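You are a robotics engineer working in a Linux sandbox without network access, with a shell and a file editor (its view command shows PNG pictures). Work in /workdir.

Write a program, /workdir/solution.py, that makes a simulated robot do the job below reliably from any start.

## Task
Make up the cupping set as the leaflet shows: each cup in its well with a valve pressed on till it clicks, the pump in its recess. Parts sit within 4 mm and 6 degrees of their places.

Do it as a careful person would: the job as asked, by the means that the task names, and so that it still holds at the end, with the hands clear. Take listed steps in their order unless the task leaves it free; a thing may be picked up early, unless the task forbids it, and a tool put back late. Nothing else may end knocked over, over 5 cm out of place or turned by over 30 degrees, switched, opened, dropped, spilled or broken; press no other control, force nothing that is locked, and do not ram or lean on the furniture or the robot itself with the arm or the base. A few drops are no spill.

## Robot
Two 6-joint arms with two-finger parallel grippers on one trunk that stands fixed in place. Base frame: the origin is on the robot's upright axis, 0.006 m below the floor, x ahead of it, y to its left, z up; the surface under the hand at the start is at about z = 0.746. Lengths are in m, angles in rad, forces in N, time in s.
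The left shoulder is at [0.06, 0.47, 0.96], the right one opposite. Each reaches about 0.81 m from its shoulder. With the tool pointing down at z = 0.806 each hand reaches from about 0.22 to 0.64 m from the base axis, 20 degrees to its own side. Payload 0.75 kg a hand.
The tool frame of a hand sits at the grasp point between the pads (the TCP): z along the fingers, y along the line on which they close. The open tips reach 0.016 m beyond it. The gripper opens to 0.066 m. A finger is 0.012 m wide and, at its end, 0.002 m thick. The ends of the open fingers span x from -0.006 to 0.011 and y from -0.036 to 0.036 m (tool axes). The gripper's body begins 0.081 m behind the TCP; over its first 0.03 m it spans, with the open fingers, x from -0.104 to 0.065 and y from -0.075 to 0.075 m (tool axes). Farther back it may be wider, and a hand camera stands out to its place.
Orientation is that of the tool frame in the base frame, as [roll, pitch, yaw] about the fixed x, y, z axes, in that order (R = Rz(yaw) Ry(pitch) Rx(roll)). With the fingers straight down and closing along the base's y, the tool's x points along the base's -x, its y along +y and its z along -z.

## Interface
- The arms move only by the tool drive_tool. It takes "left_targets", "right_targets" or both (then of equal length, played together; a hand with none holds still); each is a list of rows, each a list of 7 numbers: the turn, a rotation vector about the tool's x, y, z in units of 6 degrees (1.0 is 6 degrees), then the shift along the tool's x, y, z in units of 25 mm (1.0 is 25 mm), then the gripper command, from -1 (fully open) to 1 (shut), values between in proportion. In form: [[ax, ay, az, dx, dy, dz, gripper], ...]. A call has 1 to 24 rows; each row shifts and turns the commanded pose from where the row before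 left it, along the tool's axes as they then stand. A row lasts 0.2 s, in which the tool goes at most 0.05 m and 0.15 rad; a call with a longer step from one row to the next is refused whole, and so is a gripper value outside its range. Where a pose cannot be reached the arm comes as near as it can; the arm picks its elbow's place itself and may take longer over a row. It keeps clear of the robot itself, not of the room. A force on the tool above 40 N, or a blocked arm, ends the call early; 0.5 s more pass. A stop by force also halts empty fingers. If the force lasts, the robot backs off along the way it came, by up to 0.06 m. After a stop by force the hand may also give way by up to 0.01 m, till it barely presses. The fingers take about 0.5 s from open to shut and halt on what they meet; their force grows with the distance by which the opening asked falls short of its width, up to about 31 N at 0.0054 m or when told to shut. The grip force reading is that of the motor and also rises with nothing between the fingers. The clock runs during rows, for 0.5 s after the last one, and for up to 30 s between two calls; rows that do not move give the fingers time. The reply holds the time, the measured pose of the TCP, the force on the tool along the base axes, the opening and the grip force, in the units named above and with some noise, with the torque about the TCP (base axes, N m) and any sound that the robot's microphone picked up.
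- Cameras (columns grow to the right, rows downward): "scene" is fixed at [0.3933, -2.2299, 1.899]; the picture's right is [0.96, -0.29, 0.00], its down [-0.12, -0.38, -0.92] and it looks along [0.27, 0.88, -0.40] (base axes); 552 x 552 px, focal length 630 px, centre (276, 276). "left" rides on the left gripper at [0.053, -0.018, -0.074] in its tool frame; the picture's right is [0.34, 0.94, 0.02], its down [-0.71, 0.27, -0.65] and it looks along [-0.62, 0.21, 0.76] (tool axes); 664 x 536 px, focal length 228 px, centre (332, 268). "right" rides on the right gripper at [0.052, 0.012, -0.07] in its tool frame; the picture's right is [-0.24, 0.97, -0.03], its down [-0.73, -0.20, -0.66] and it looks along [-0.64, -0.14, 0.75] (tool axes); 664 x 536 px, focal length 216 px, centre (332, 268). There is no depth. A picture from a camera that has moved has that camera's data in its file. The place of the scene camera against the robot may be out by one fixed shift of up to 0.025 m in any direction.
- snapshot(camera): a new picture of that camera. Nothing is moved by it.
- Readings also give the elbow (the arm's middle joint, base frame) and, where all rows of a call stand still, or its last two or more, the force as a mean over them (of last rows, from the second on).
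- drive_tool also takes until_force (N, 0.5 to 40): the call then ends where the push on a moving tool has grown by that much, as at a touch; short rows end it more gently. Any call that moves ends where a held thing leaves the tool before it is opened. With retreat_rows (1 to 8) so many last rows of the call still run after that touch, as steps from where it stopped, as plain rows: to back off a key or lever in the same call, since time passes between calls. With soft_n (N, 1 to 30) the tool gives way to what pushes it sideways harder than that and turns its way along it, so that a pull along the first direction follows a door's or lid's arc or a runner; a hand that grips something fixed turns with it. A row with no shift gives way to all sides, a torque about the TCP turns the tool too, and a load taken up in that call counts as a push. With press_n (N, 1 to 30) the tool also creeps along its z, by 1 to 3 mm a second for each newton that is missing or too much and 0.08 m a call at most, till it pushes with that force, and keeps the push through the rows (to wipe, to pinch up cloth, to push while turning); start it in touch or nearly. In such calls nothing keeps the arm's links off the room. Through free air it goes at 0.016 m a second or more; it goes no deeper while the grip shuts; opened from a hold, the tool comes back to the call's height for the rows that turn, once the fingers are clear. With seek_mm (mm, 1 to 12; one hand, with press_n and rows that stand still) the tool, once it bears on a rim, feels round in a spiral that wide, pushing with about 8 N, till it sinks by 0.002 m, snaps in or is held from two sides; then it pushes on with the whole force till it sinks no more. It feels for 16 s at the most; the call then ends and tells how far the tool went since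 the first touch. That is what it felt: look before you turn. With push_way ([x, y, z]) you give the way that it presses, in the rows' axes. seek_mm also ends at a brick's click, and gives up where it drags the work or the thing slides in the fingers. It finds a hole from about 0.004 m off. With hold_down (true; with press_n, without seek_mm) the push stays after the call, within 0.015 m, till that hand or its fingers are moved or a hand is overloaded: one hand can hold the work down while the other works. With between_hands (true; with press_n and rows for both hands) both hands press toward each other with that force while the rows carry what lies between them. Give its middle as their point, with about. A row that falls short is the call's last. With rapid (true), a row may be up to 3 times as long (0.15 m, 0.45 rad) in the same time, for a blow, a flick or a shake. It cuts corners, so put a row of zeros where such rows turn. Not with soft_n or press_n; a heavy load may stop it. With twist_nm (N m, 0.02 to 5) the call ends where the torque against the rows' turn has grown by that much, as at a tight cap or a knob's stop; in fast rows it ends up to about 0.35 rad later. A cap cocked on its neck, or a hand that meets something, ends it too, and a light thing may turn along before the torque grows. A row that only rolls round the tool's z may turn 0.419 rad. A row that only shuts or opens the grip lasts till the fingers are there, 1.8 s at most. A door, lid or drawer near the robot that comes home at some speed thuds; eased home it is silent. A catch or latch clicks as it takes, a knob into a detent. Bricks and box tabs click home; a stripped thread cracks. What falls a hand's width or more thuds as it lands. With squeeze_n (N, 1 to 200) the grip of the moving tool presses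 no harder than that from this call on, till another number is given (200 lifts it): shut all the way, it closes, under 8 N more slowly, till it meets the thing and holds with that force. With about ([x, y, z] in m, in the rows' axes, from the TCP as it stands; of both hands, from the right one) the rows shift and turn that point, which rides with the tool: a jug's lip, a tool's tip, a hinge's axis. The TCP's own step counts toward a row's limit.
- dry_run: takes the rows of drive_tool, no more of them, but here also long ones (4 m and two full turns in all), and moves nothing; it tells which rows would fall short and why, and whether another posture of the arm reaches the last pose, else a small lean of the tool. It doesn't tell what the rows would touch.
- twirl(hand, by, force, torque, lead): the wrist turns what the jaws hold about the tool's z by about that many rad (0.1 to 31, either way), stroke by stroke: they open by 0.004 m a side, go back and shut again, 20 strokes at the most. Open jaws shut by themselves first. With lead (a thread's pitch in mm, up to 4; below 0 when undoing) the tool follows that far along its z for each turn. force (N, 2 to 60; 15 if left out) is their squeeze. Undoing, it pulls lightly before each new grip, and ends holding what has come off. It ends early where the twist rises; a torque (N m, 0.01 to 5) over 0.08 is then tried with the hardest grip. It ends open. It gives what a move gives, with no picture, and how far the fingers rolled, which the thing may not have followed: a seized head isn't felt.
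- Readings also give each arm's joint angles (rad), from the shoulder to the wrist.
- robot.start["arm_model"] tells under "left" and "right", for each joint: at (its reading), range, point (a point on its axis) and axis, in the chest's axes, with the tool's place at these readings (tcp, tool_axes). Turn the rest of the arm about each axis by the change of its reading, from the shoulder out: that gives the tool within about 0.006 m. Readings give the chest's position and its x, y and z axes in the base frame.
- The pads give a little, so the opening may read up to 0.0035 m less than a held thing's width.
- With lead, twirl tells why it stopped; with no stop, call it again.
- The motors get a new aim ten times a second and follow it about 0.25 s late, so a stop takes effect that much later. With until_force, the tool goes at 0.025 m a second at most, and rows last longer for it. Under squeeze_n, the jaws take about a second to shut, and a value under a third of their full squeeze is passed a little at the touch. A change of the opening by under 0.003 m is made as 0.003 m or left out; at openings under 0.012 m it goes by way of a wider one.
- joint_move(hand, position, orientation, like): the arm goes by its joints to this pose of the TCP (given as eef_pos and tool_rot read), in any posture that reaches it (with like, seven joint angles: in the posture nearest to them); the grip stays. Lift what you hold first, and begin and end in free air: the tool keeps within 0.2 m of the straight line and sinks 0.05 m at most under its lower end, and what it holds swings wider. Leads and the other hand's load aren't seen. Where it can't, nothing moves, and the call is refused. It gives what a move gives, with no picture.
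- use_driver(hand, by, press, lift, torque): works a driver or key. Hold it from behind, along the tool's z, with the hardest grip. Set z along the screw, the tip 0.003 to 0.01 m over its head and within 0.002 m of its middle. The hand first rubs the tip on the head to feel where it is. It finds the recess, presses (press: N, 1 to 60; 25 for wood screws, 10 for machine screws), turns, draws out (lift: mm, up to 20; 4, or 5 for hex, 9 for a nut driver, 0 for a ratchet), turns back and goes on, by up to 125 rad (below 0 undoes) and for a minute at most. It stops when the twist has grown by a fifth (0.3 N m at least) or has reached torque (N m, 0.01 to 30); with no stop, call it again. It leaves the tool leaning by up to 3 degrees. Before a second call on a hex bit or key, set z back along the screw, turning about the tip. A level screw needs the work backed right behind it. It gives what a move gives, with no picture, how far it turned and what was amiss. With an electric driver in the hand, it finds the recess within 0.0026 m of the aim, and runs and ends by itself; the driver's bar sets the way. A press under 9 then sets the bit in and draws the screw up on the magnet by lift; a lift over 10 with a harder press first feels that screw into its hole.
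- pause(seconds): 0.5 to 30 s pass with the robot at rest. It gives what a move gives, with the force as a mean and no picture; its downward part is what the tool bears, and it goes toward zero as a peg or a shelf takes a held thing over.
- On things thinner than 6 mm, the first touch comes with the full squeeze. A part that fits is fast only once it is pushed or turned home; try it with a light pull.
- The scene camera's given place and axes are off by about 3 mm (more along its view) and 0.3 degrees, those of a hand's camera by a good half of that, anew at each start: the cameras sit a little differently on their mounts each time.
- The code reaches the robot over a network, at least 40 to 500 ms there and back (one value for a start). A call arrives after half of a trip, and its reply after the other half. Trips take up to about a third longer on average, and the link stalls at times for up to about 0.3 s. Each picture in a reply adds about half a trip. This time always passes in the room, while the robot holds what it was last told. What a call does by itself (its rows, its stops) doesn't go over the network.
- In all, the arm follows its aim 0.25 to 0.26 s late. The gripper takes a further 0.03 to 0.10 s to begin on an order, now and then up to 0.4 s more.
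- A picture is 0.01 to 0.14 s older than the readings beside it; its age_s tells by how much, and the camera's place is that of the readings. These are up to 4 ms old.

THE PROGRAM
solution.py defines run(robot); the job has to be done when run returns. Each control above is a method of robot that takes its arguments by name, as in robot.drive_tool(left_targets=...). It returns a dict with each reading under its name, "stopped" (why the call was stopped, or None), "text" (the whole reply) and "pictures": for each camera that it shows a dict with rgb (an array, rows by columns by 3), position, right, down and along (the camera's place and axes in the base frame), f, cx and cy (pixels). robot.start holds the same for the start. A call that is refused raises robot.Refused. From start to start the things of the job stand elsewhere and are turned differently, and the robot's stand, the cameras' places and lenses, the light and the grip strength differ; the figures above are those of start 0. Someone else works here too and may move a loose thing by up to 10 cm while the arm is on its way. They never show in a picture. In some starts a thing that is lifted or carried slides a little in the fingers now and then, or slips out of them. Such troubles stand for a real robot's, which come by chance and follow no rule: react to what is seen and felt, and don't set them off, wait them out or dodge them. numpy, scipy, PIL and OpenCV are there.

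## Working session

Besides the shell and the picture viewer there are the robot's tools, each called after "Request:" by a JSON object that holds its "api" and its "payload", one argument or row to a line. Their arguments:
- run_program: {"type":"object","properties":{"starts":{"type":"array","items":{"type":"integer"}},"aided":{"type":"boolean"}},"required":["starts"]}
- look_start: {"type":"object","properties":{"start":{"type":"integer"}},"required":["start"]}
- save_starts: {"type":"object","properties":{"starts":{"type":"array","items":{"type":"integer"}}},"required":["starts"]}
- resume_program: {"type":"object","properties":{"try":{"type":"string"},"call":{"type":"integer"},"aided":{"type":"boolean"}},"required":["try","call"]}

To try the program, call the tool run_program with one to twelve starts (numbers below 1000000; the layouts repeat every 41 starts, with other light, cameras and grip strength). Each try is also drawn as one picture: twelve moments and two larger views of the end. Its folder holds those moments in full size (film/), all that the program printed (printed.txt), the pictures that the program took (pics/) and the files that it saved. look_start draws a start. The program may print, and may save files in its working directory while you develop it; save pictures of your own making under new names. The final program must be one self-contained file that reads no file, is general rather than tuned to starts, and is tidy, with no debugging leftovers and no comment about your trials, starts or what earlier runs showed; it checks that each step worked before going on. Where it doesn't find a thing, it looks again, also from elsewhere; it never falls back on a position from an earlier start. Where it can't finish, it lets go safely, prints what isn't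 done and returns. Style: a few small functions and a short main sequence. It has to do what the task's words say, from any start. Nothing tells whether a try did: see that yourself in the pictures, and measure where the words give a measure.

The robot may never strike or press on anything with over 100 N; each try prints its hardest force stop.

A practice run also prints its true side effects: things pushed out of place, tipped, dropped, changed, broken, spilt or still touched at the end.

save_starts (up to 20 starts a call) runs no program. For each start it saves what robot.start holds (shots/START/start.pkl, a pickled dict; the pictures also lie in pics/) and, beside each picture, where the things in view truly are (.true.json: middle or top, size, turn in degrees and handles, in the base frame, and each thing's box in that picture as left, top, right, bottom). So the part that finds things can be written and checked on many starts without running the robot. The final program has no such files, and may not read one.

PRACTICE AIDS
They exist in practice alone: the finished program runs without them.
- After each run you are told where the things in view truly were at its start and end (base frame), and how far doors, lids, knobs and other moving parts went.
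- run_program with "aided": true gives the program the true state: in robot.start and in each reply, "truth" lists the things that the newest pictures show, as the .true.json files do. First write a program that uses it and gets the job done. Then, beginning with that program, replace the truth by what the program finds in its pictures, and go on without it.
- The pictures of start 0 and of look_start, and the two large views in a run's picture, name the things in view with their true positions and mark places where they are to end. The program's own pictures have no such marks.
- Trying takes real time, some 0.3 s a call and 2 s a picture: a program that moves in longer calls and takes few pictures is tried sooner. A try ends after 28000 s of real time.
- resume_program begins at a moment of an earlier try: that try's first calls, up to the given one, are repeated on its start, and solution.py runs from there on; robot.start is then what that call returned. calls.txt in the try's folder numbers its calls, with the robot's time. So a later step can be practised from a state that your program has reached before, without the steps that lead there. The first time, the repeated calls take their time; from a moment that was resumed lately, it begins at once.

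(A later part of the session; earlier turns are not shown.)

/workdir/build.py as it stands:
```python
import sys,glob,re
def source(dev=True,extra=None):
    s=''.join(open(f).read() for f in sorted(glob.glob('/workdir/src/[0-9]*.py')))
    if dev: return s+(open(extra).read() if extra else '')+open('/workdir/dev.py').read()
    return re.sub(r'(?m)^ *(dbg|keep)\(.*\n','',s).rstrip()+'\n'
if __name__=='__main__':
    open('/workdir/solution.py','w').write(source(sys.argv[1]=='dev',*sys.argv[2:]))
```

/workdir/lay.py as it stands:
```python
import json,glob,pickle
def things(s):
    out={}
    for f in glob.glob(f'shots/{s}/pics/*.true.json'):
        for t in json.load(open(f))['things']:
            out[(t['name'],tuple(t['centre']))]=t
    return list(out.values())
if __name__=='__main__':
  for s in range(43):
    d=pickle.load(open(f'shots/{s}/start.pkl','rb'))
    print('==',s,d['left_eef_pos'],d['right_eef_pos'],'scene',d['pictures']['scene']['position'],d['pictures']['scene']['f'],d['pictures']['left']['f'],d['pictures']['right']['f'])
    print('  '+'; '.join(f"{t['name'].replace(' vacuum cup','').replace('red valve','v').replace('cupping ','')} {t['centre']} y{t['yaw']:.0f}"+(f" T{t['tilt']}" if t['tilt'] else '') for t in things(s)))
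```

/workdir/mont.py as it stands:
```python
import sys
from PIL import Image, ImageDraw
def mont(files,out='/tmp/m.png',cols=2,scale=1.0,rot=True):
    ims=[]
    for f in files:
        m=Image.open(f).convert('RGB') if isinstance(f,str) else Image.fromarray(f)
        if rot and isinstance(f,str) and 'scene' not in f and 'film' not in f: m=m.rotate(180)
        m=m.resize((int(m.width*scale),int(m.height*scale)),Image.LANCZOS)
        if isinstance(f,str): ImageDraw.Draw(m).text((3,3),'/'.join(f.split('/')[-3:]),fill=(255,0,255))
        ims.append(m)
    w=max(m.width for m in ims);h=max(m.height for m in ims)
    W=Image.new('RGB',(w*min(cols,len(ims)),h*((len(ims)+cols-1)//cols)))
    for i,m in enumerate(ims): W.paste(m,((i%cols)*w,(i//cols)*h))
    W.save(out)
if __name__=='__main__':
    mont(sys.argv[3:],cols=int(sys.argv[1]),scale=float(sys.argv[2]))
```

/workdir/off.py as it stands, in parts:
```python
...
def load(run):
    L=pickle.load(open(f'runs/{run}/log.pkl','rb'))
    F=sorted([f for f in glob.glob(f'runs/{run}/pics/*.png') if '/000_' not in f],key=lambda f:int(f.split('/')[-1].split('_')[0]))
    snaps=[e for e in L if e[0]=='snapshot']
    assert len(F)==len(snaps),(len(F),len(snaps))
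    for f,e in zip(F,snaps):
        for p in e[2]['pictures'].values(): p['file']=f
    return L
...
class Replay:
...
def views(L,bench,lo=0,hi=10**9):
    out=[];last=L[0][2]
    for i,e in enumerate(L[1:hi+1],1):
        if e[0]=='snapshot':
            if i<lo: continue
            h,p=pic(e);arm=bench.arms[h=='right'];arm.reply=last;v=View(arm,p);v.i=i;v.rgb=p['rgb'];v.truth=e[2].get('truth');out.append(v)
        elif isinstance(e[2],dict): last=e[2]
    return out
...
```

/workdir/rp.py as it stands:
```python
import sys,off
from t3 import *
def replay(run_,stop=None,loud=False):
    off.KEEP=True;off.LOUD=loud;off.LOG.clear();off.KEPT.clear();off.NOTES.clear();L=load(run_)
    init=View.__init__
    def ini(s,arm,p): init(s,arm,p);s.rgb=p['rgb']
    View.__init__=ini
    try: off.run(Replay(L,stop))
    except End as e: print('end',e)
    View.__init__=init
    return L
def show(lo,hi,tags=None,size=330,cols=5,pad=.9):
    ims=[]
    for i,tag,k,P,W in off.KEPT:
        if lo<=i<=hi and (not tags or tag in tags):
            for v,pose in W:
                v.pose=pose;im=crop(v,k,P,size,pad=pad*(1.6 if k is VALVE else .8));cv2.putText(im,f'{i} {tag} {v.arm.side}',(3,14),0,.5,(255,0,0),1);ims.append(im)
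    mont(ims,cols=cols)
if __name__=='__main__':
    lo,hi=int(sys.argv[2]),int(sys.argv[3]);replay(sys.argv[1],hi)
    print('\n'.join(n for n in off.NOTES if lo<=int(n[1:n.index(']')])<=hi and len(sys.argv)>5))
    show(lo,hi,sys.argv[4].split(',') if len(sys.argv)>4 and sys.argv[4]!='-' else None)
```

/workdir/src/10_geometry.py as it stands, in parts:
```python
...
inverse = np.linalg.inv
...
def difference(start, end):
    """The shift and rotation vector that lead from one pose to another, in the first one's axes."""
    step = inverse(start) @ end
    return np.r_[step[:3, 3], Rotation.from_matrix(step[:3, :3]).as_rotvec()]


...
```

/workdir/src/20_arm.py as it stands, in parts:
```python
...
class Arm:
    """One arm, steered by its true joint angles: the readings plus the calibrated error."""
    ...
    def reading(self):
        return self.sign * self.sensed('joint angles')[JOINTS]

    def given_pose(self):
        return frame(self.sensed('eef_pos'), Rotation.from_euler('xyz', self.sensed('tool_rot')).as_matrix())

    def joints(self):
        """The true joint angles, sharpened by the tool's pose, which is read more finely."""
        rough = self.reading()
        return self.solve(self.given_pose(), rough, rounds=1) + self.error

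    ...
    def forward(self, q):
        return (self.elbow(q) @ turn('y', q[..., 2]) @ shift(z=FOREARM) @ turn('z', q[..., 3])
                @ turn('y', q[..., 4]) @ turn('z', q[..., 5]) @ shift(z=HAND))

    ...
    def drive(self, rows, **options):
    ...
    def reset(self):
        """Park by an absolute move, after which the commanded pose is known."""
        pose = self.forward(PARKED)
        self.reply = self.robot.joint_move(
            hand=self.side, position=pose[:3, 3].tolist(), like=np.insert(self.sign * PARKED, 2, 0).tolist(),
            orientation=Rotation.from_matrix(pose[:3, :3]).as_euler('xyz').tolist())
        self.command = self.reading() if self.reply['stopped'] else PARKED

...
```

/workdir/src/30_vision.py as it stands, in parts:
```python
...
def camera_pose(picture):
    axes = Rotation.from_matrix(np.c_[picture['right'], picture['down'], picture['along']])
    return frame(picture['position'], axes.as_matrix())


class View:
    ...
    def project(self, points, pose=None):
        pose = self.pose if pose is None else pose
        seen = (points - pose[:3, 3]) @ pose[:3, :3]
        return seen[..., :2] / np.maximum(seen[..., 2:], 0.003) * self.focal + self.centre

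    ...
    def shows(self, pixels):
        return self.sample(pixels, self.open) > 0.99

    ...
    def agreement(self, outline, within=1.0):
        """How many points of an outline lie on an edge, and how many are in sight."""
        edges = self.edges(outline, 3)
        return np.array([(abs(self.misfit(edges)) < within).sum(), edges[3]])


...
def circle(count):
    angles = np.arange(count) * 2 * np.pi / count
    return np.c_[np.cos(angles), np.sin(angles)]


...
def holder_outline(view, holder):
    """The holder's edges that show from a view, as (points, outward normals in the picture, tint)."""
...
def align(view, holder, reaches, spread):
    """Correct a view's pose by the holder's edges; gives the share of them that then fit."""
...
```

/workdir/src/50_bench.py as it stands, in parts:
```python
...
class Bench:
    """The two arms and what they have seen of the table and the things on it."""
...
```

View /tmp/m.png

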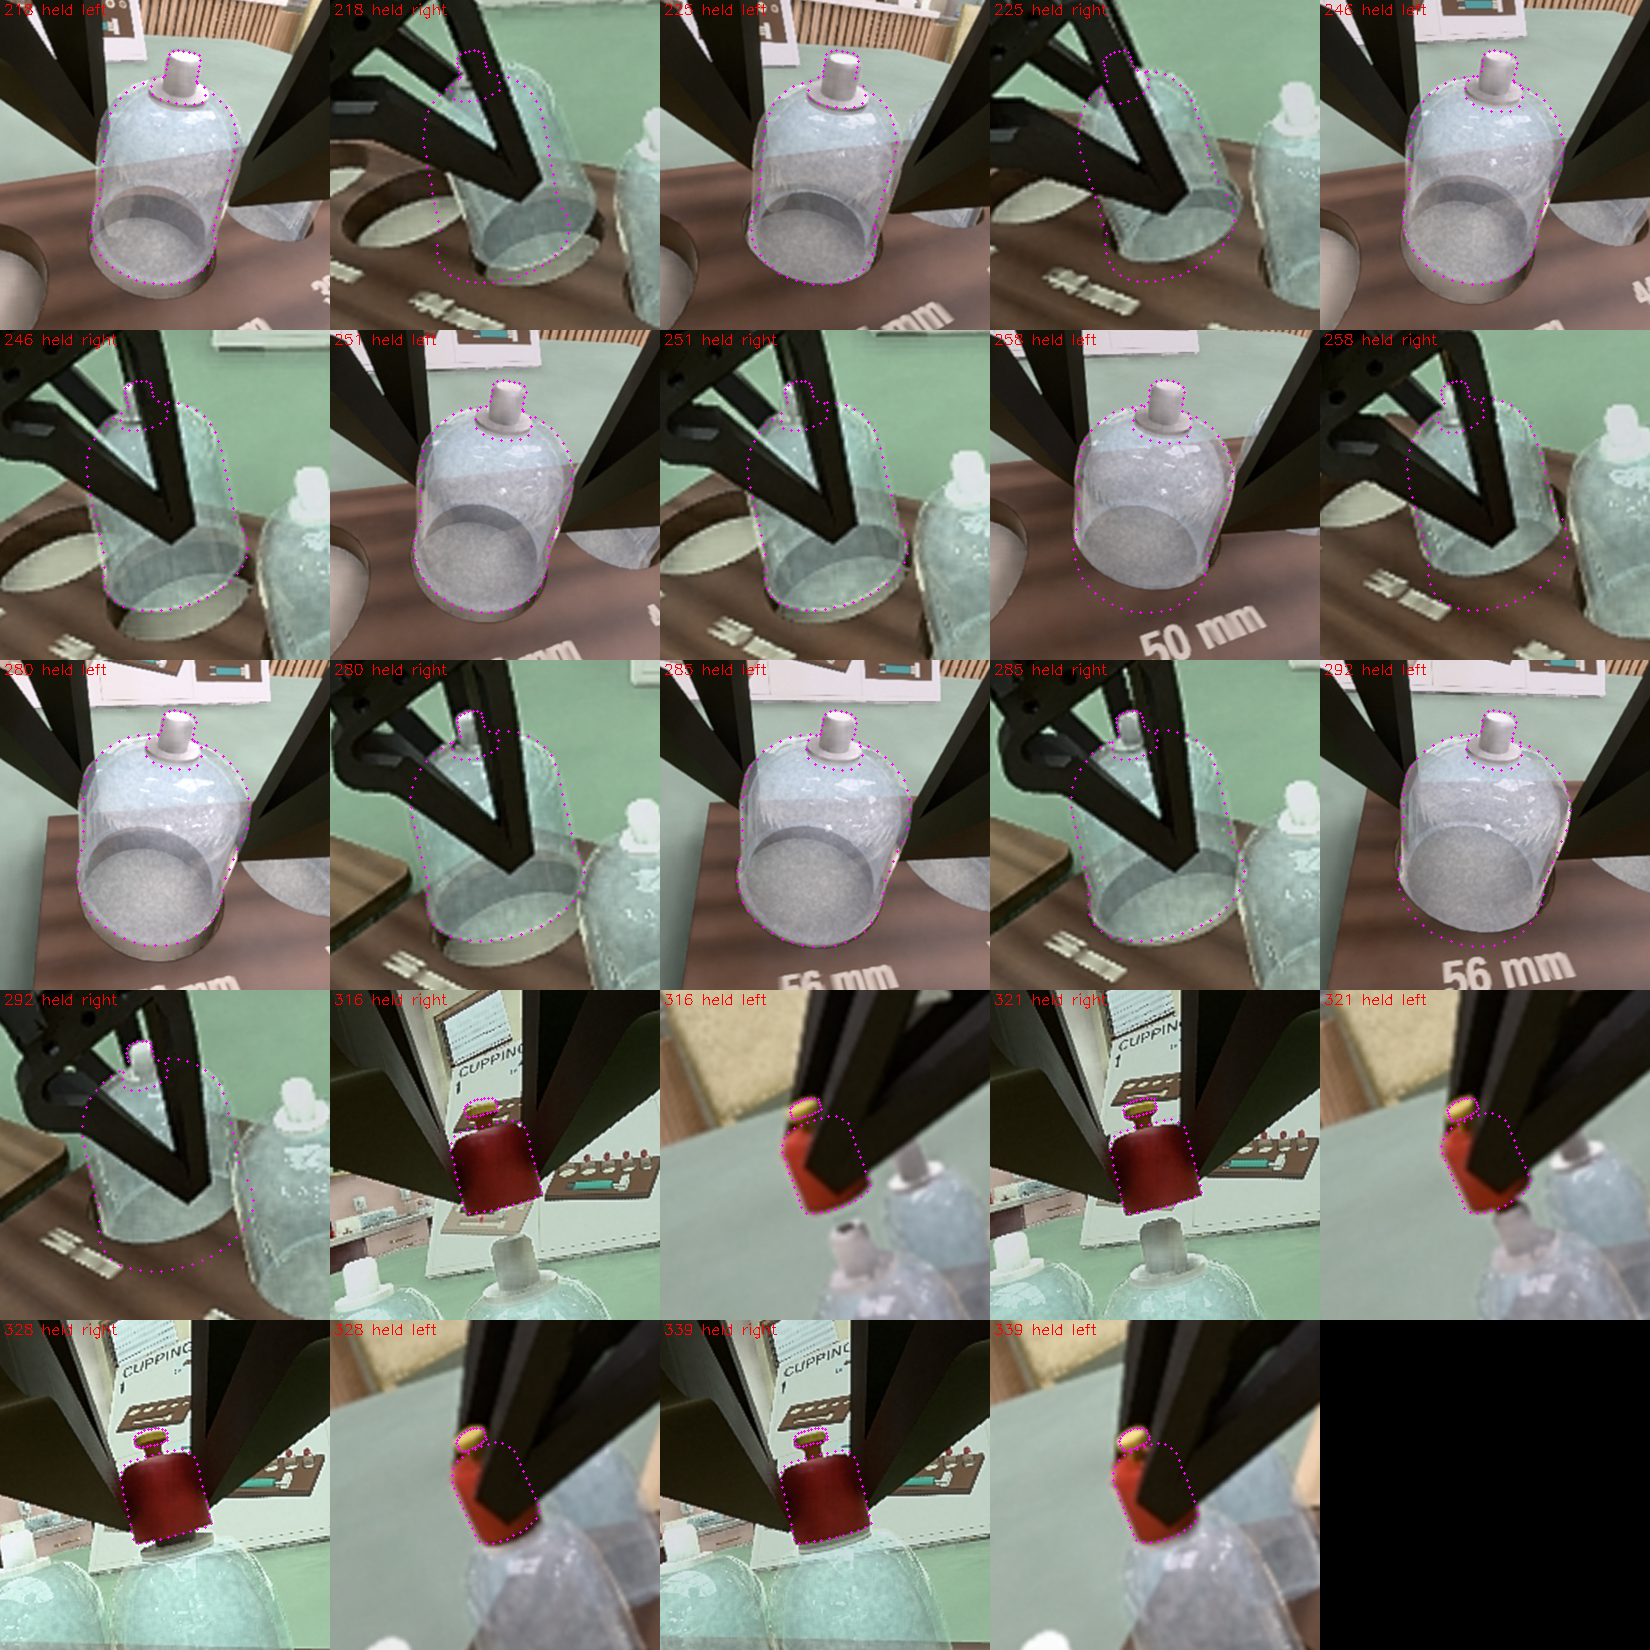

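```bash
cd /workdir && cat > t6.py <<'EOF'
from rp import *
D=[]
mv=Arm.move
def move(s,*w,**k):
    q0=s.joints();c0=s.command.copy();t0=s.reply['time_s'];mv(s,*w,**k);q=s.joints()
    D.append((len(off.LOG)-1,s.side,s.reply['time_s']-t0,w[-1]-(q0 if len(w)==1 else w[-2]),s.command-c0,q-q0,q-w[-1],q-s.error-s.command,s.reading()-s.command,q))
Arm.move=move
replay(sys.argv[1]);pickle.dump(D,open('/tmp/D.pkl','wb'))
EOF
python3 t6.py 009_start12 >/dev/null; python3 - <<'EOF'
import pickle,numpy as np
np.set_printoptions(precision=1,suppress=True,linewidth=220,formatter={'float':lambda x:f'{x:6.1f}'})
for d in pickle.load(open('/tmp/D.pkl','rb')):
    if 268<d[0]<327 and abs(d[3]).max()<.1: print(d[0],d[1][0],f'{d[2]:.1f}','want',d[3][:5]*1e3,'dcmd',d[4][:3]*1e3,'err',d[6][:5]*1e3,'lag',d[7]*1e3)
EOF
python3 - <<'EOF'
import pickle
L=pickle.load(open('/workdir/runs/009_start12/log.pkl','rb'));print(L[336][2]['text'][:900])
EOF
```

```text
269 l 1.4 want [  -2.0   27.0   18.0    6.5  -40.8] dcmd [  -7.4   26.0   29.4] err [   3.0    0.1   -3.6  -13.9   -0.8] lag [  10.5    6.1    1.3  -18.5   -0.2   22.7]
270 l 1.2 want [  -3.0   -0.1    3.6   13.9    0.8] dcmd [  -2.4    0.0    2.9] err [  -2.5    1.3   -2.3   13.8    2.0] lag [   7.5    7.3   -0.3   -1.9   -8.2    8.9]
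272 l 1.3 want [  -0.4   -1.0    0.1  -13.5   -2.0] dcmd [  -6.0  -33.3    0.0] err [  -1.4    0.2    2.9  -21.2   -4.4] lag [   6.5   39.6    3.0  -15.6   -2.8   15.3]
276 l 1.4 want [   1.9   20.5    6.0   -1.8  -25.4] dcmd [   3.3   20.7   25.6] err [  -1.6    0.1    5.0   13.7   -1.9] lag [   1.9    7.2    5.1    2.3   -3.9   -6.7]
281 l 6.4 want [  -1.2    6.0    6.3   -0.3  -19.0] dcmd [  -5.1    6.0    7.3] err [  -0.6    1.1    0.4    0.3    0.1] lag [   5.3    8.3    4.5    2.4   -3.4    5.9]
282 l 1.2 want [   0.6   -1.1   -0.4   -0.0   -0.1] dcmd [   3.6  -33.5  -15.3] err [  -0.6    1.1   -1.5   -3.1    1.8] lag [   1.6   41.7   17.9   -0.7   -1.7    2.8]
283 l 1.2 want [   1.2   -1.1    1.5    0.1   -1.9] dcmd [   1.1   -0.9   15.0] err [  -1.1    1.6    0.8   -0.5    2.0] lag [   0.7   43.1    5.3   -1.2   -1.4   -2.4]
286 l 1.5 want [   1.0    5.1  -10.3   -0.0    3.6] dcmd [   0.8   40.2  -23.2] err [   1.6   -0.5    3.8   -5.1   -0.1] lag [   2.5    7.5   22.0   -6.3  -10.7    7.2]
287 l 1.2 want [  -0.5    0.5   -3.8    0.1   -0.0] dcmd [  -3.5    0.4   -3.0] err [   0.7    1.7   -1.6    5.5    5.6] lag [   6.0    9.3   19.6   -0.7   -5.1   -3.5]
288 l 1.2 want [  -1.8   -1.7    1.5   -0.1   -5.5] dcmd [  -1.7  -35.2   16.1] err [   1.5    1.3    1.2    0.9   -3.9] lag [   7.4   44.1    6.3    0.2   -5.7   10.6]
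289 l 1.4 want [  -1.7    9.8    1.0   -0.0   -9.4] dcmd [  -1.4   44.9    1.2] err [  -0.9    1.9    0.1    1.1    4.5] lag [   6.2   10.9    6.2    1.2   -0.4    6.3]
290 l 1.6 want [   0.7   15.1    2.5    0.0  -24.2] dcmd [   4.8   15.5    2.5] err [   1.2   -0.9   -3.0   -0.0    5.4] lag [   3.4    9.6    3.2    1.2    4.1   -3.0]
304 r 1.8 want [  -5.7   45.2  -16.6   25.3  -24.8] dcmd [  -7.9   79.2  -37.6] err [   2.0    7.6  -14.8   -3.3    0.7] lag [   3.1   13.4    7.6   -9.0    0.6   10.8]
305 r 1.2 want [  -2.0   -7.6   14.8    3.3   -0.7] dcmd [  -1.6  -23.9   16.3] err [   0.9    8.0   -5.3    1.0    0.0] lag [   3.6   37.7    0.9   -7.3    0.4    8.9]
306 r 1.4 want [  -0.9   31.2    6.0  -22.2  -36.8] dcmd [  -0.7   57.1    4.9] err [  -1.2   -0.5   -1.5   -3.8   -0.8] lag [   2.2   11.4    0.4   -7.0   -0.4    7.4]
307 r 1.2 want [   1.2    0.5    1.5    3.8    0.8] dcmd [   4.0    0.4    1.2] err [  -1.2   -0.8    3.5   -1.6    2.6] lag [  -1.7   10.7    4.2   -9.2   -9.0   14.7]
309 r 1.8 want [   0.3  -91.3  -13.5   54.3   89.8] dcmd [   0.0 -116.2  -20.6] err [   0.6   19.5   -1.5    4.4    7.1] lag [   0.0   55.6    9.0   -4.4   -2.5    3.7]
311 r 7.1 want [   0.0   80.0    0.0    0.0    0.0] dcmd [  72.8   41.1  182.6] err [   2.2   -1.1    1.4   32.1   -2.0] lag [   0.7    9.8    4.9   25.5   -2.2  -29.0]
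312 r 1.4 want [  -2.2   26.7   -3.5  -32.1  -21.5] dcmd [  -3.9   26.2   -8.4] err [   0.8   -1.0    4.7   27.6    3.6] lag [   3.2    9.3   14.5   21.3    3.4  -26.5]
317 r 5.7 want [  -1.1    6.3  -43.2   -0.0   96.9] dcmd [  -1.0    6.1  -42.2] err [   0.2    1.0    2.8   34.4   -2.9] lag [   3.3   10.5   16.3   55.7   -8.9  -57.1]
318 r 1.2 want [   1.0   -1.0   -2.8    0.1    2.7] dcmd [   5.7  -36.3   -2.2] err [  -0.2   -0.0    3.7  -24.8   -1.5] lag [  -1.7   45.8   19.5   31.0   -9.9  -39.3]
319 r 1.2 want [  -0.7    0.0   -3.7    0.1    1.7] dcmd [  -5.6    0.0   -3.0] err [   0.4    0.5   -4.1   28.2    6.6] lag [   3.6   46.4   14.7   59.4   -3.0  -61.2]
322 r 1.6 want [   1.6    1.8    7.6    0.1  -20.0] dcmd [   6.8   37.8   18.7] err [   0.4    0.3   -2.1  -32.6   -0.3] lag [  -1.2   10.6    1.4   26.9    2.4  -29.9]
323 r 1.2 want [  -1.7   -0.3    2.1    0.1    0.5] dcmd [  -6.4    0.0    1.7] err [  -1.7    1.4    0.4  -21.4    1.8] lag [   1.8   11.7    2.3    5.7   -2.5   -8.9]
324 r 1.2 want [   0.9   -1.4   -0.4    0.1   -1.7] dcmd [   4.0  -35.5  -13.6] err [  -0.4    1.3    0.4   13.8   -0.3] lag [  -1.7   47.1   15.9   19.5    2.1  -21.3]
325 r 1.4 want [   1.0   11.5   -1.8    0.0  -11.2] dcmd [   0.9   48.1   -1.7] err [  -0.8   -2.3    1.3   -4.5   -3.4] lag [  -2.4    8.3   17.2   15.0   -1.2  -17.8]
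326 r 1.6 want [   0.7   14.2   -3.0    0.0   -6.9] dcmd [   0.5   13.8   -2.7] err [   0.0    1.1   -6.6   -0.9    2.0] lag [  -2.2    9.8   10.3   14.2    1.5  -15.9]
time_s: 621.8
left_eef_pos: [0.4827, 0.0747, 0.8849]
left_tool_rot: [2.217, 0.703, 1.169]
left_force: [-2.8, 1.9, 1.4]
left_moment: [0.08, 0.03, 0.07]
left_opening: 0.0639
left_grasp_force: 0.1
left_joint angles: [0.707, 0.501, 0.0, 1.883, -0.386, -0.354, -0.461]
left_elbow: [0.2091, 0.342, 1.195]
right_eef_pos: [0.5275, 0.0102, 0.8311]
right_tool_rot: [3.115, 1.061, -2.36]
right_force: [3.4, 2.1, 23.9]
right_moment: [0.12, -0.16, -0.05]
right_opening: 0.0156
right_grasp_force: 33.2
right_joint angles: [0.794, 0.834, 0.0, 1.415, -0.082, -0.171, 0.086]
right_elbow: [0.244, -0.2831, 1.117]
right joints allow a turn about the tool's z of: [3.142, -3.142]
chest position: [-0.0001, -0.0001, 0.9598]
chest axes: [[1.0, 0.0, 0.0004], [0.0, 1.0, 0.0], [-0.0004, 0.0, 1.0]]
heard: snap
```

```bash
cd /workdir && cat > x1.py <<'EOF'
def run(robot):
    b=Bench(robot);a=b.arms[1]
    for x in b.arms: x.reset()
    a.move(np.array([.77,.45,1.42,0,.3,0]));a.move(np.array([.77,.55,1.42,0,.3,0]));D=[]
    def step(d,n=1,tag=''):
        c=a.command;a.command=c+np.array(d)/1000
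        P=a.forward(np.linspace(c,a.command,n+1));S=np.array([difference(p,q) for p,q in zip(P,P[1:])])
        a.drive(np.c_[S[:,3:]/np.radians(6),S[:,:3]/.025].tolist()+[[0]*6]);D.append((tag,a.command,a.joints(),a.reply['time_s']))
    for s,n in((1,24),(-1,36),(1,30)):
        for i in range(n): step(s*np.array([.5,2,1,0,.7,0]),1,'stair')
    for i in range(3): robot.pause(seconds=5);step([0]*6,1,'wait')
    for n in(1,4):
        for s in(1,-1):
            for i in range(8): step(s*np.array([4,12,7,0,5,0]),n,f'ramp{n}')
    pickle.dump(D,open('D.pkl','wb'))
EOF
python3 build.py dev x1.py
```

```text
(no output)
```

Request:
{"api": "run_program", "payload": {
  "starts": [12],
  "aided": true
}}

```text
start 12: the program ran to its end; ended at 159 s after 132 calls; force stops 0; side effects: none; picture: runs/010_start12/film.png
truly, at the start (base frame, m): cupping holder middle [0.506, 0.072, 0.759], turned -89.0 degrees; broad vacuum cup middle [0.501, 0.363, 0.789], turned -31.0 degrees; large vacuum cup middle [0.446, 0.42, 0.789], turned -83.0 degrees; medium vacuum cup middle [0.507, 0.451, 0.789], turned -156.0 degrees; small vacuum cup middle [0.522, 0.272, 0.789], turned 179.0 degrees; slim vacuum cup middle [0.423, 0.481, 0.789], turned -33.0 degrees; hand pump middle [0.513, -0.244, 0.772], turned -80.0 degrees; red valve middle [0.445, -0.144, 0.768], turned 92.0 degrees; red valve middle [0.446, -0.192, 0.768], turned 92.0 degrees; red valve middle [0.551, -0.346, 0.765], turned 54.0 degrees; red valve middle [0.555, -0.123, 0.765], turned -170.0 degrees; red valve middle [0.502, -0.382, 0.756], turned -84.0 degrees; vacuum cup board middle [0.475, 0.386, 0.752], turned -88.0 degrees; valve board middle [0.496, -0.238, 0.752], turned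 -88.0 degrees
truly, at the end (base frame, m): cupping holder middle [0.506, 0.072, 0.759], turned -89.0 degrees; broad vacuum cup middle [0.501, 0.363, 0.789], turned -31.0 degrees; large vacuum cup middle [0.446, 0.42, 0.789], turned -83.0 degrees; medium vacuum cup middle [0.507, 0.451, 0.789], turned -156.0 degrees; small vacuum cup middle [0.522, 0.272, 0.789], turned 179.0 degrees; slim vacuum cup middle [0.423, 0.481, 0.789], turned -33.0 degrees; hand pump middle [0.513, -0.244, 0.772], turned -80.0 degrees; red valve middle [0.445, -0.144, 0.768], turned 92.0 degrees; red valve middle [0.446, -0.192, 0.768], turned 92.0 degrees; red valve middle [0.551, -0.346, 0.765], turned 54.0 degrees; red valve middle [0.555, -0.123, 0.765], turned -170.0 degrees; red valve middle [0.502, -0.382, 0.756], turned -84.0 degrees; valve board middle [0.496, -0.238, 0.752], turned -88.0 degrees; vacuum cup board middle [0.475, 0.386, 0.752], turned -88.0 degrees; cupping set leaflet middle [0.919, 0.127, 0.88], turned -82.0 degrees
cpu 0 calls 133
```

```bash
cd /workdir && python3 - <<'EOF'
import pickle,numpy as np,glob
D=pickle.load(open(sorted(glob.glob('runs/*/D.pkl'))[-1],'rb'))
C=np.array([d[1] for d in D]);Q=np.array([d[2] for d in D])
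for j in(0,1,2,4):
    print('joint',j)
    print(' q  ',' '.join(f'{x:.1f}' for x in (Q[:93,j]-Q[0,j])*1e3))
    print(' lag',' '.join(f'{x:.1f}' for x in (Q[90:,j]-C[90:,j])*1e3))
EOF
```

```text
joint 0
 q   0.0 0.1 -0.1 0.4 0.1 0.0 -0.4 -0.3 2.5 2.2 3.0 3.7 4.2 5.7 5.4 5.4 6.7 6.3 7.4 8.0 9.3 9.2 8.9 10.8 11.1 11.0 10.8 10.9 11.3 11.4 10.0 9.8 9.7 9.0 7.7 6.0 6.0 5.7 3.7 4.6 4.0 4.0 4.0 4.1 4.3 4.2 4.1 3.9 1.5 1.2 2.2 2.2 1.5 0.0 -0.5 -0.5 -0.2 -1.7 -2.2 -3.4 -3.3 -3.3 -4.0 -3.2 -3.7 -3.3 -1.5 -0.6 0.6 0.2 -0.0 0.4 -0.1 0.1 0.3 2.0 2.0 2.7 3.9 4.3 4.2 4.9 5.0 4.3 4.8 5.4 5.2 5.0 5.5 6.2 6.2 6.2 5.9
 lag -3.3 -3.3 -3.7 -3.6 -3.2 -4.5 -2.5 -3.8 -2.6 -3.5 -2.6 1.5 0.2 -0.0 2.7 3.9 2.7 2.5 2.2 -0.9 -3.7 -3.7 -3.7 -2.3 -2.1 -1.6 -2.6 0.5 0.2 1.3 0.1 1.1 1.5 2.3 1.0
joint 1
 q   0.0 1.0 2.1 7.5 8.6 10.3 11.9 15.2 15.6 18.5 19.0 22.2 25.8 27.7 29.6 32.5 35.7 36.5 38.9 40.7 44.0 46.9 47.8 49.8 51.1 50.8 50.8 50.9 49.6 49.5 49.7 50.9 50.9 50.2 49.5 49.7 49.1 48.8 49.7 50.1 50.0 50.0 49.7 48.3 45.4 43.9 42.8 42.9 35.0 35.0 32.5 32.5 28.8 27.6 23.3 21.1 21.3 18.8 18.3 17.4 17.2 17.1 17.1 17.1 17.6 17.8 17.5 17.3 17.3 17.5 17.1 17.1 16.9 17.3 17.1 17.2 18.0 18.0 17.9 17.3 17.9 18.6 21.4 25.5 25.5 29.5 32.8 33.5 37.4 38.4 38.4 38.4 38.8
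 lag 10.1 10.1 10.5 7.6 6.7 5.3 7.2 5.8 8.0 10.0 10.2 22.2 33.8 45.1 51.7 50.3 49.2 47.2 48.5 36.3 24.5 12.9 8.4 10.7 9.5 9.2 11.3 22.9 35.0 46.3 53.3 50.9 50.3 50.6 48.5
joint 2
 q   0.0 2.6 7.0 6.5 6.3 7.0 5.6 6.8 10.8 12.1 14.2 13.7 16.9 17.4 17.9 16.2 15.2 17.9 20.8 22.4 21.3 22.0 21.0 24.2 22.8 23.2 23.2 22.7 25.7 24.1 19.5 18.1 18.1 19.2 16.2 15.2 16.9 15.1 13.9 12.5 9.7 9.7 10.1 9.8 11.0 8.9 8.3 5.3 3.5 3.5 4.9 4.9 5.6 3.0 -1.7 2.0 -0.5 0.0 -1.6 -0.8 -0.4 -0.4 -0.2 -0.2 0.1 0.7 1.2 1.4 1.4 1.5 2.8 2.8 3.6 1.2 8.9 8.6 7.2 7.2 9.0 12.4 11.3 13.9 14.4 13.0 14.7 13.3 11.3 12.9 12.1 14.4 14.4 14.4 12.6
 lag -2.0 -2.0 -3.8 0.2 0.5 2.9 4.1 3.5 -1.6 -5.3 -5.3 2.1 2.0 2.8 1.5 4.8 5.5 8.6 13.3 5.4 0.2 -0.4 0.6 0.4 2.1 0.7 -3.1 4.6 4.6 5.1 5.0 7.1 8.0 7.1 7.1
joint 4
 q   0.0 0.4 -0.0 9.1 10.1 5.7 7.5 7.1 4.6 13.3 10.8 6.1 1.3 2.7 8.5 11.3 13.0 9.5 17.3 15.9 13.7 14.0 15.1 13.9 23.0 20.9 20.9 23.3 17.6 19.4 23.7 11.9 11.9 14.5 17.2 18.1 13.0 13.1 10.4 11.3 12.3 12.3 10.1 10.8 6.6 9.1 8.8 6.7 0.5 0.5 -2.5 -2.5 0.5 4.3 -2.6 -7.1 -3.9 -5.9 -3.7 -5.6 -5.8 -10.8 -7.9 -7.9 -9.8 -5.6 -5.8 -2.7 -2.7 -4.1 -1.9 -2.0 -4.5 6.5 -3.0 -0.9 1.7 1.7 2.1 -1.7 -1.2 8.4 8.2 9.5 6.8 8.1 10.9 8.5 19.4 16.2 16.2 16.2 19.6
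 lag 4.7 4.7 8.1 -0.1 -3.4 -1.4 -2.5 -3.5 0.3 6.0 0.8 6.4 10.0 10.9 15.6 9.6 11.0 4.0 4.9 -2.9 -0.9 -0.6 -3.2 -5.4 -3.9 -5.2 -4.4 0.3 0.2 3.3 8.6 2.7 2.4 9.0 6.1
```

```bash
cd /workdir && cat > t7.py <<'EOF'
from off import *
L=pickle.load(open('runs/010_start12/log.pkl','rb'));R=Replay(L);a=Arm(R,'right')
E=[e[2] for e in L if e[0]=='drive_tool'][2:]
Q=[];P=[]
for r in E:
    a.reply=r;Q.append(a.reading());P.append(difference(a.forward(a.reading()),a.given_pose()))
Q=np.array(Q);P=np.array(P)*1000
for j in(0,1,2,4): print(j,' '.join(f'{x:.0f}' for x in (Q[:,j]-Q[0,j])*1e3))
print(P.mean(0).round(2).tolist(),P.std(0).round(2).tolist())
L=load('009_start12');R=Replay(L);b=Bench(R);D=[];last=L[0][2]
for e in L[1:]:
    if e[0]=='snapshot':
        (h,p),=e[2]['pictures'].items();a=b.arms[h=='right'];a.reply=last
        if h=='right': D.append(np.r_[difference(a.forward(a.reading()),camera_pose(p)@inverse(a.given_mount)),difference(a.forward(a.reading()),a.given_pose())]*1000)
    else: last=e[2]
D=np.array(D);print(D.mean(0).round(2).tolist(),D.std(0).round(2).tolist(),sep='\n')
EOF
python3 t7.py
```

```text
0 0 0 0 0 0 0 0 0 2 4 4 4 5 5 5 7 7 7 7 9 9 9 9 11 11 11 11 11 11 11 11 11 11 9 9 7 7 7 4 4 4 4 4 4 4 4 4 4 2 2 2 2 2 0 0 0 0 -2 -2 -3 -3 -3 -3 -3 -3 -2 -2 0 0 0 0 0 0 0 0 2 2 4 5 5 5 5 5 5 5 5 5 5 5 7 7 7 7 11 16 18 23 26 32 35 39 40 33 30 28 26 21 18 12 12 14 19 23 26 32 35 40 39 33 32 26 23 19 16 11
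1 0 0 1 7 8 10 12 13 15 17 19 20 26 27 29 33 34 36 38 40 43 47 47 48 50 50 50 48 48 48 48 48 48 48 48 48 48 48 48 48 48 48 48 47 45 43 43 43 34 34 33 33 29 27 22 20 20 19 17 17 17 17 17 17 17 17 17 17 17 17 17 17 17 17 17 17 17 17 17 17 17 17 22 26 26 29 31 33 36 38 38 38 38 47 59 69 83 94 108 122 134 134 134 134 127 113 101 87 76 76 76 76 85 97 109 120 136 134 134 134 129 115 102 90 76
2 0 5 8 8 8 8 8 10 14 15 15 15 17 19 19 19 19 21 24 24 24 24 24 28 28 28 28 28 28 26 22 22 22 21 19 17 17 15 15 14 12 12 12 12 12 12 10 7 5 7 7 7 5 3 1 3 1 1 1 1 1 1 1 1 3 3 3 3 3 3 3 3 3 3 10 10 10 8 12 12 12 15 15 15 15 15 15 15 15 15 15 15 15 24 31 42 49 57 59 63 70 70 63 56 47 45 38 35 31 31 33 40 47 54 63 70 71 71 66 59 52 47 40 33 26
4 0 0 -2 7 9 5 5 3 2 10 10 5 2 2 9 9 9 5 14 16 12 12 12 10 19 17 17 19 16 17 21 9 9 14 16 16 12 12 9 10 10 10 9 7 5 7 7 7 -2 -2 -4 -4 2 5 -7 -7 -7 -7 -7 -7 -7 -11 -9 -7 -12 -7 -7 -5 -5 -7 -4 -4 -4 3 -4 -2 0 0 0 0 -2 9 9 7 9 9 7 7 16 16 16 16 16 16 17 24 28 31 40 49 51 52 51 47 44 33 30 19 16 12 19 23 28 30 37 38 45 45 40 37 37 28 24 23 16
[-0.09, 0.1, -0.08, -0.18, -0.88, 0.67] [0.45, 0.35, 0.27, 0.87, 1.29, 0.96]
[0.18, -0.11, 0.05, -0.74, -0.63, 1.08, -0.12, -0.03, -0.15, 0.1, -0.75, 0.74]
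[0.35, 0.38, 0.34, 1.2, 1.09, 1.51, 0.37, 0.4, 0.3, 0.91, 1.16, 1.09]
```

```bash
cd /workdir && grep -E "^\[(1[2-9].|2[0-3].)\] (measure|PLAN|shut|set|lowered)" /tmp/n.txt | sed 's/np.float64//g; s/{.*//' | tail -32; cat > t8.py <<'EOF'
from rp import *
B=[];ini=Bench.__init__
def i2(s,r): ini(s,r);B.append(s)
Bench.__init__=i2
L=replay('009_start12',226);b=B[0];ims=[]
v,pose=[k for k in off.KEPT if k[0]==218][0][4][1];v.pose=pose;im=v.rgb.copy()
for pts,n,name in holder_outline(v,b.holder):
    for p in v.project(pts):
        if abs(p).max()<1e4: cv2.circle(im,(int(p[0]),int(p[1])),1,(255,0,255),-1)
ims.append(im[::-1,::-1].copy())
for v in views(L,b,31,80):
    p=v.project(np.array([[.499,-.382,.757]]))
    if v.shows(p)[0]: print(v.i,p);im=v.rgb.copy();cv2.circle(im,tuple(p[0].astype(int)),20,(255,0,255),1);ims.append(im[::-1,::-1].copy())
mont(ims[:6],cols=3,scale=.8)
EOF
python3 t8.py
```

```text
[121] shut 36.3 34.0 11.8 [ 1.1 -1.6 0.3 4.4 1.2 7.4]
[128] measure [0.81, 0.76] [([ 0.1, -1.2, 0.4]), ([-0.4, 1. , 0.5])] [(0.54), (0.5)] in hand [0.1 0.6 0.1] [-0.9 -0.3 -0. ]
[133] measure [0.8, 0.73] [([ 0.2, -1.1, 0.7]), ([-0.4, 1.1, 0.5])] [(0.58), (0.52)] in hand [ 0.4 -0.4 0.4] [ 0. -0.3 -0. ]
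[137] lowered [ 0.4 -0.6 11. ] [-2.1 2.8 0.5] 
[138] lowered [ 0.1 -0.4 1.3] [-1.1 2.2 1. ] 
[140] measure [0.75, 0.54] [([-0.4, -1.5, 0.6]), ([-0.5, 1.1, 0.6])] [(0.28), (0.36)] in hand [-1.7 0.1 0.7] [ 2.2 0.4 -0. ]
[143] PLAN slim cup 0.3 left False tilts [-28, -28]
[154] shut 30.599999999999998 28.0 12.6 [-0.2 -0.2 1.6 0.7 2.9 1.9]
[158] set down [-0.2 0.1 0.5 -1.3 1. -0.2] [ 0.8 -0.8 -1.6] 0.0306
[160] PLAN slim cup 0.0 right True tilts [21, 21]
[171] shut 30.599999999999998 28.0 11.5 [ 1.4 0.1 0.2 2. 3.9 -0.8]
[178] measure [0.71, 0.82] [([-0. , 0.2, -0.2]), ([-0.9, -0.8, 0.8])] [(0.54), (0.48)] in hand [ 0.5 -0.3 1.1] [-0.1 0.5 -0. ]
[183] measure [0.55, 0.78] [([ 0.1, 0.1, -0.1]), ([-0.8, -1. , 1.1])] [(0.54), (0.56)] in hand [ 0.1 0.6 -0.3] [ 0.2 0.3 -0. ]
[187] lowered [-0.4 -1.6 5.3] [2. 1.8 0.9] 
[188] lowered [0.6 0.8 2.3] [0.6 0.3 1.3] 
[190] measure [0.37, 0.78] [([ 0.1, 0.1, -0.4]), ([-0.8, -1. , 1. ])] [(0.45), (0.14)] in hand [5.2 1.5 0.3] [-6.5 -2.7 -0.4]
[193] PLAN medium cup 0.0 left True tilts [21, 21]
[206] shut 42.6 40.0 12.0 [ 0.1 0.4 0.1 -0.4 -4.2 1.7]
[213] measure [0.77, 0.35] [([-0.3, -0.7, 0.4]), ([-7.4, 8.7, -1.6])] [(0.54), (0.26)] in hand [ 0.1 1. -1.5] [ 5.8 -4.8 -0.5]
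[218] measure [0.84, 0.14] [([-0.1, -0.8, 0.4]), ([-4.1, 3.2, 1.3])] [(0.6), (0.09)] in hand [-0.2 -0.2 -0.8] [ 2.3 -0.9 -0. ]
[222] lowered [0.3 0.3 9.8] [ 0.2 -0.5 1.4] 
[223] lowered [ 1.8 -1.4 5.1] [-3.6 3.6 2.4] 
[225] measure [0.83, 0.17] [([-0.5, -0.9, 0.5]), ([-7.2, 4.8, 0.4])] [(0.51), (0.3)] in hand [ 2.9 -2.3 0.7] [-3.1 2.8 -0.2]
[228] PLAN large cup 0.01 left True tilts [22, 21]
[239] shut 47.1 46.0 12.8 [ 0.5 1.5 0.7 -2.2 2.8 -9.4]
cpu 30 calls 227
end 227
32 [[326.5 246.8]]
38 [[334.1 192.8]]
41 [[371.2  74.6]]
43 [[304.4 292.4]]
49 [[215.  228.8]]
52 [[551.7  93.4]]
65 [[372.3 300.6]]
71 [[289.  19.]]
74 [[369.9 218.7]]
```

View /tmp/m.png

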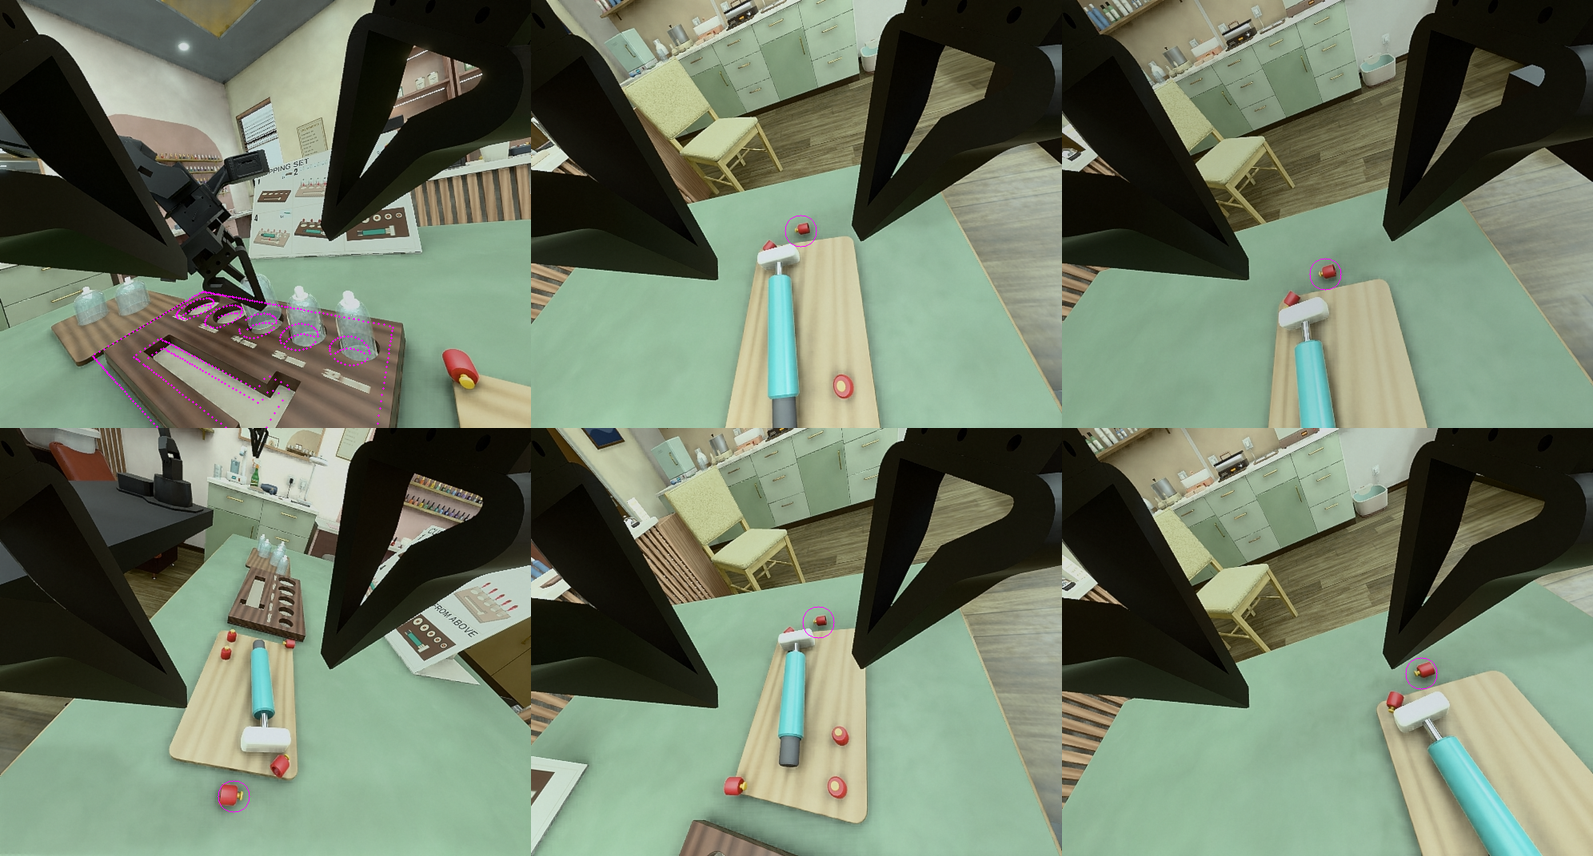

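```bash
cd /workdir && python3 - <<'EOF'
import pickle
L=pickle.load(open('/workdir/runs/009_start12/log.pkl','rb'))
for i in list(range(209,216))+[125,126,243,244,277,278]:
    r=L[i][2];print(i,L[i][0],list(L[i][1]),r.get('time_s'),r.get('right_joint angles'),r.get('right_eef_pos'),r.get('right_force'),[(k,p['age_s'],p['position']) for k,p in r['pictures'].items()],r['text'].split('chest axes')[-1][70:200])
print([ (i,r['right_joint angles'][4:]) for i,(n,k,r) in enumerate(L[:31]) if n=='drive_tool' and 'right_targets' in k])
EOF
```

```text
209 drive_tool ['left_targets'] 440.1 [0.031, -0.325, 0.0, 1.904, -0.077, 1.414, 0.089] [0.3509, -0.476, 1.0642] [2.9, 1.0, 1.0] [] 
210 drive_tool ['right_targets'] 443.8 [0.829, 0.37, 0.0, 1.826, 0.031, 0.091, -0.042] [0.4363, -0.0577, 0.9118] [-2.7, -2.9, 0.6] [] 
211 snapshot ['camera'] None None None None [('right', 0.082, array([ 0.3706, -0.1143,  0.9203]))] 
212 snapshot ['camera'] None None None None [('left', 0.09, array([0.4856, 0.0895, 0.8628]))] 
213 snapshot ['camera'] None None None None [('right', 0.09, array([ 0.3705, -0.1142,  0.9203]))] 
214 drive_tool ['left_targets'] 445.5 [0.829, 0.37, 0.0, 1.826, 0.037, 0.091, -0.044] [0.4363, -0.0575, 0.9119] [-1.1, -2.1, 0.4] [] 
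215 drive_tool ['left_targets'] 446.7 [0.829, 0.37, 0.0, 1.826, 0.037, 0.091, -0.044] [0.4363, -0.0575, 0.9119] [-2.2, -1.8, 1.2] [] 
125 drive_tool ['right_targets'] 295.9 [0.721, 0.536, 0.0, 1.998, -0.347, -0.508, -0.515] [0.4521, -0.0824, 0.8502] [0.3, 0.7, 0.7] [] 
126 snapshot ['camera'] None None None None [('right', 0.094, array([ 0.4206, -0.1635,  0.8428]))] 
243 drive_tool ['right_targets'] 495.2 [0.888, 0.492, 0.0, 1.606, 0.005, 0.19, -0.007] [0.4404, -0.0007, 0.9142] [-2.3, -2.1, 1.3] [] 
244 snapshot ['camera'] None None None None [('right', 0.089, array([ 0.3775, -0.0609,  0.9226]))] 
277 drive_tool ['right_targets'] 546.3 [0.956, 0.672, 0.0, 1.302, -0.051, 0.319, 0.051] [0.4428, 0.0669, 0.9088] [-2.8, -2.8, 0.5] [] 
278 snapshot ['camera'] None None None None [('right', 0.084, array([0.383 , 0.0038, 0.9178]))] 
[(19, [0.012, 1.012, -0.028]), (21, [-0.258, 0.965, 2.382]), (23, [0.021, 1.372, 0.97]), (25, [0.08, 1.049, -2.136]), (27, [0.197, 1.229, -0.632]), (29, [-0.679, 1.094, 1.368])]
```

```bash
cd /workdir && cat > t8.py <<'EOF'
from rp import *
B=[];ini=Bench.__init__
def i2(s,r): ini(s,r);B.append(s)
Bench.__init__=i2
L=replay('009_start12',31);b=B[0];ims=[]
def dr(v):
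    im=v.rgb.copy()
    for pts,n,name in holder_outline(v,b.holder):
        for p in v.project(pts):
            if abs(p).max()<1e4: cv2.circle(im,(int(round(p[0])),int(round(p[1]))),1,(255,0,255),-1)
    return im[::-1,::-1][250:].copy()
for v in views(L,b,211,213)+views(L,b,244,244):
    if v.arm.side=='right':
        raw=v.pose;ims.append(dr(v));print(v.i,v.agreement(holder_outline(v,b.holder)))
        for R in((8,),(8,5,3,2),(16,12,8,5,3,2)):
            v.pose=raw;print(R,align(v,b.holder,R,(.001,.002)),difference(raw,v.pose)*1000)
        ims.append(dr(v))
mont(ims[:6],cols=2)
EOF
python3 t8.py
```

```text
cpu 4 calls 32
end 32
211 [ 39 467]
(8,) 0.16170212765957448 [ 2.6 -0.8 -0.6  0.1  2.1  5.7]
(8, 5, 3, 2) 0.24947145877378435 [ 6.4 -1.7 -1.8  2.8  8.4  3.9]
(16, 12, 8, 5, 3, 2) 0.8471337579617835 [10.  -1.2 -2.2  7.2 19.5  1.6]
213 [ 32 467]
(8,) 0.15531914893617021 [ 3.2 -1.1 -0.7  0.   1.8  7.4]
(8, 5, 3, 2) 0.346723044397463 [ 7.2 -3.   0.4  4.7 10.1  8.2]
(16, 12, 8, 5, 3, 2) 0.8237791932059448 [10.  -1.3 -2.1  6.8 18.5  4.1]
244 [109 416]
(8,) 0.7272727272727273 [ 1.9 -0.   0.4 -0.7  2.8  0.4]
(8, 5, 3, 2) 0.7923627684964201 [0.7 0.7 0.1 1.  7.2 5.3]
(16, 12, 8, 5, 3, 2) 0.7899761336515513 [0.6 0.7 0.1 0.9 7.3 5.3]
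```

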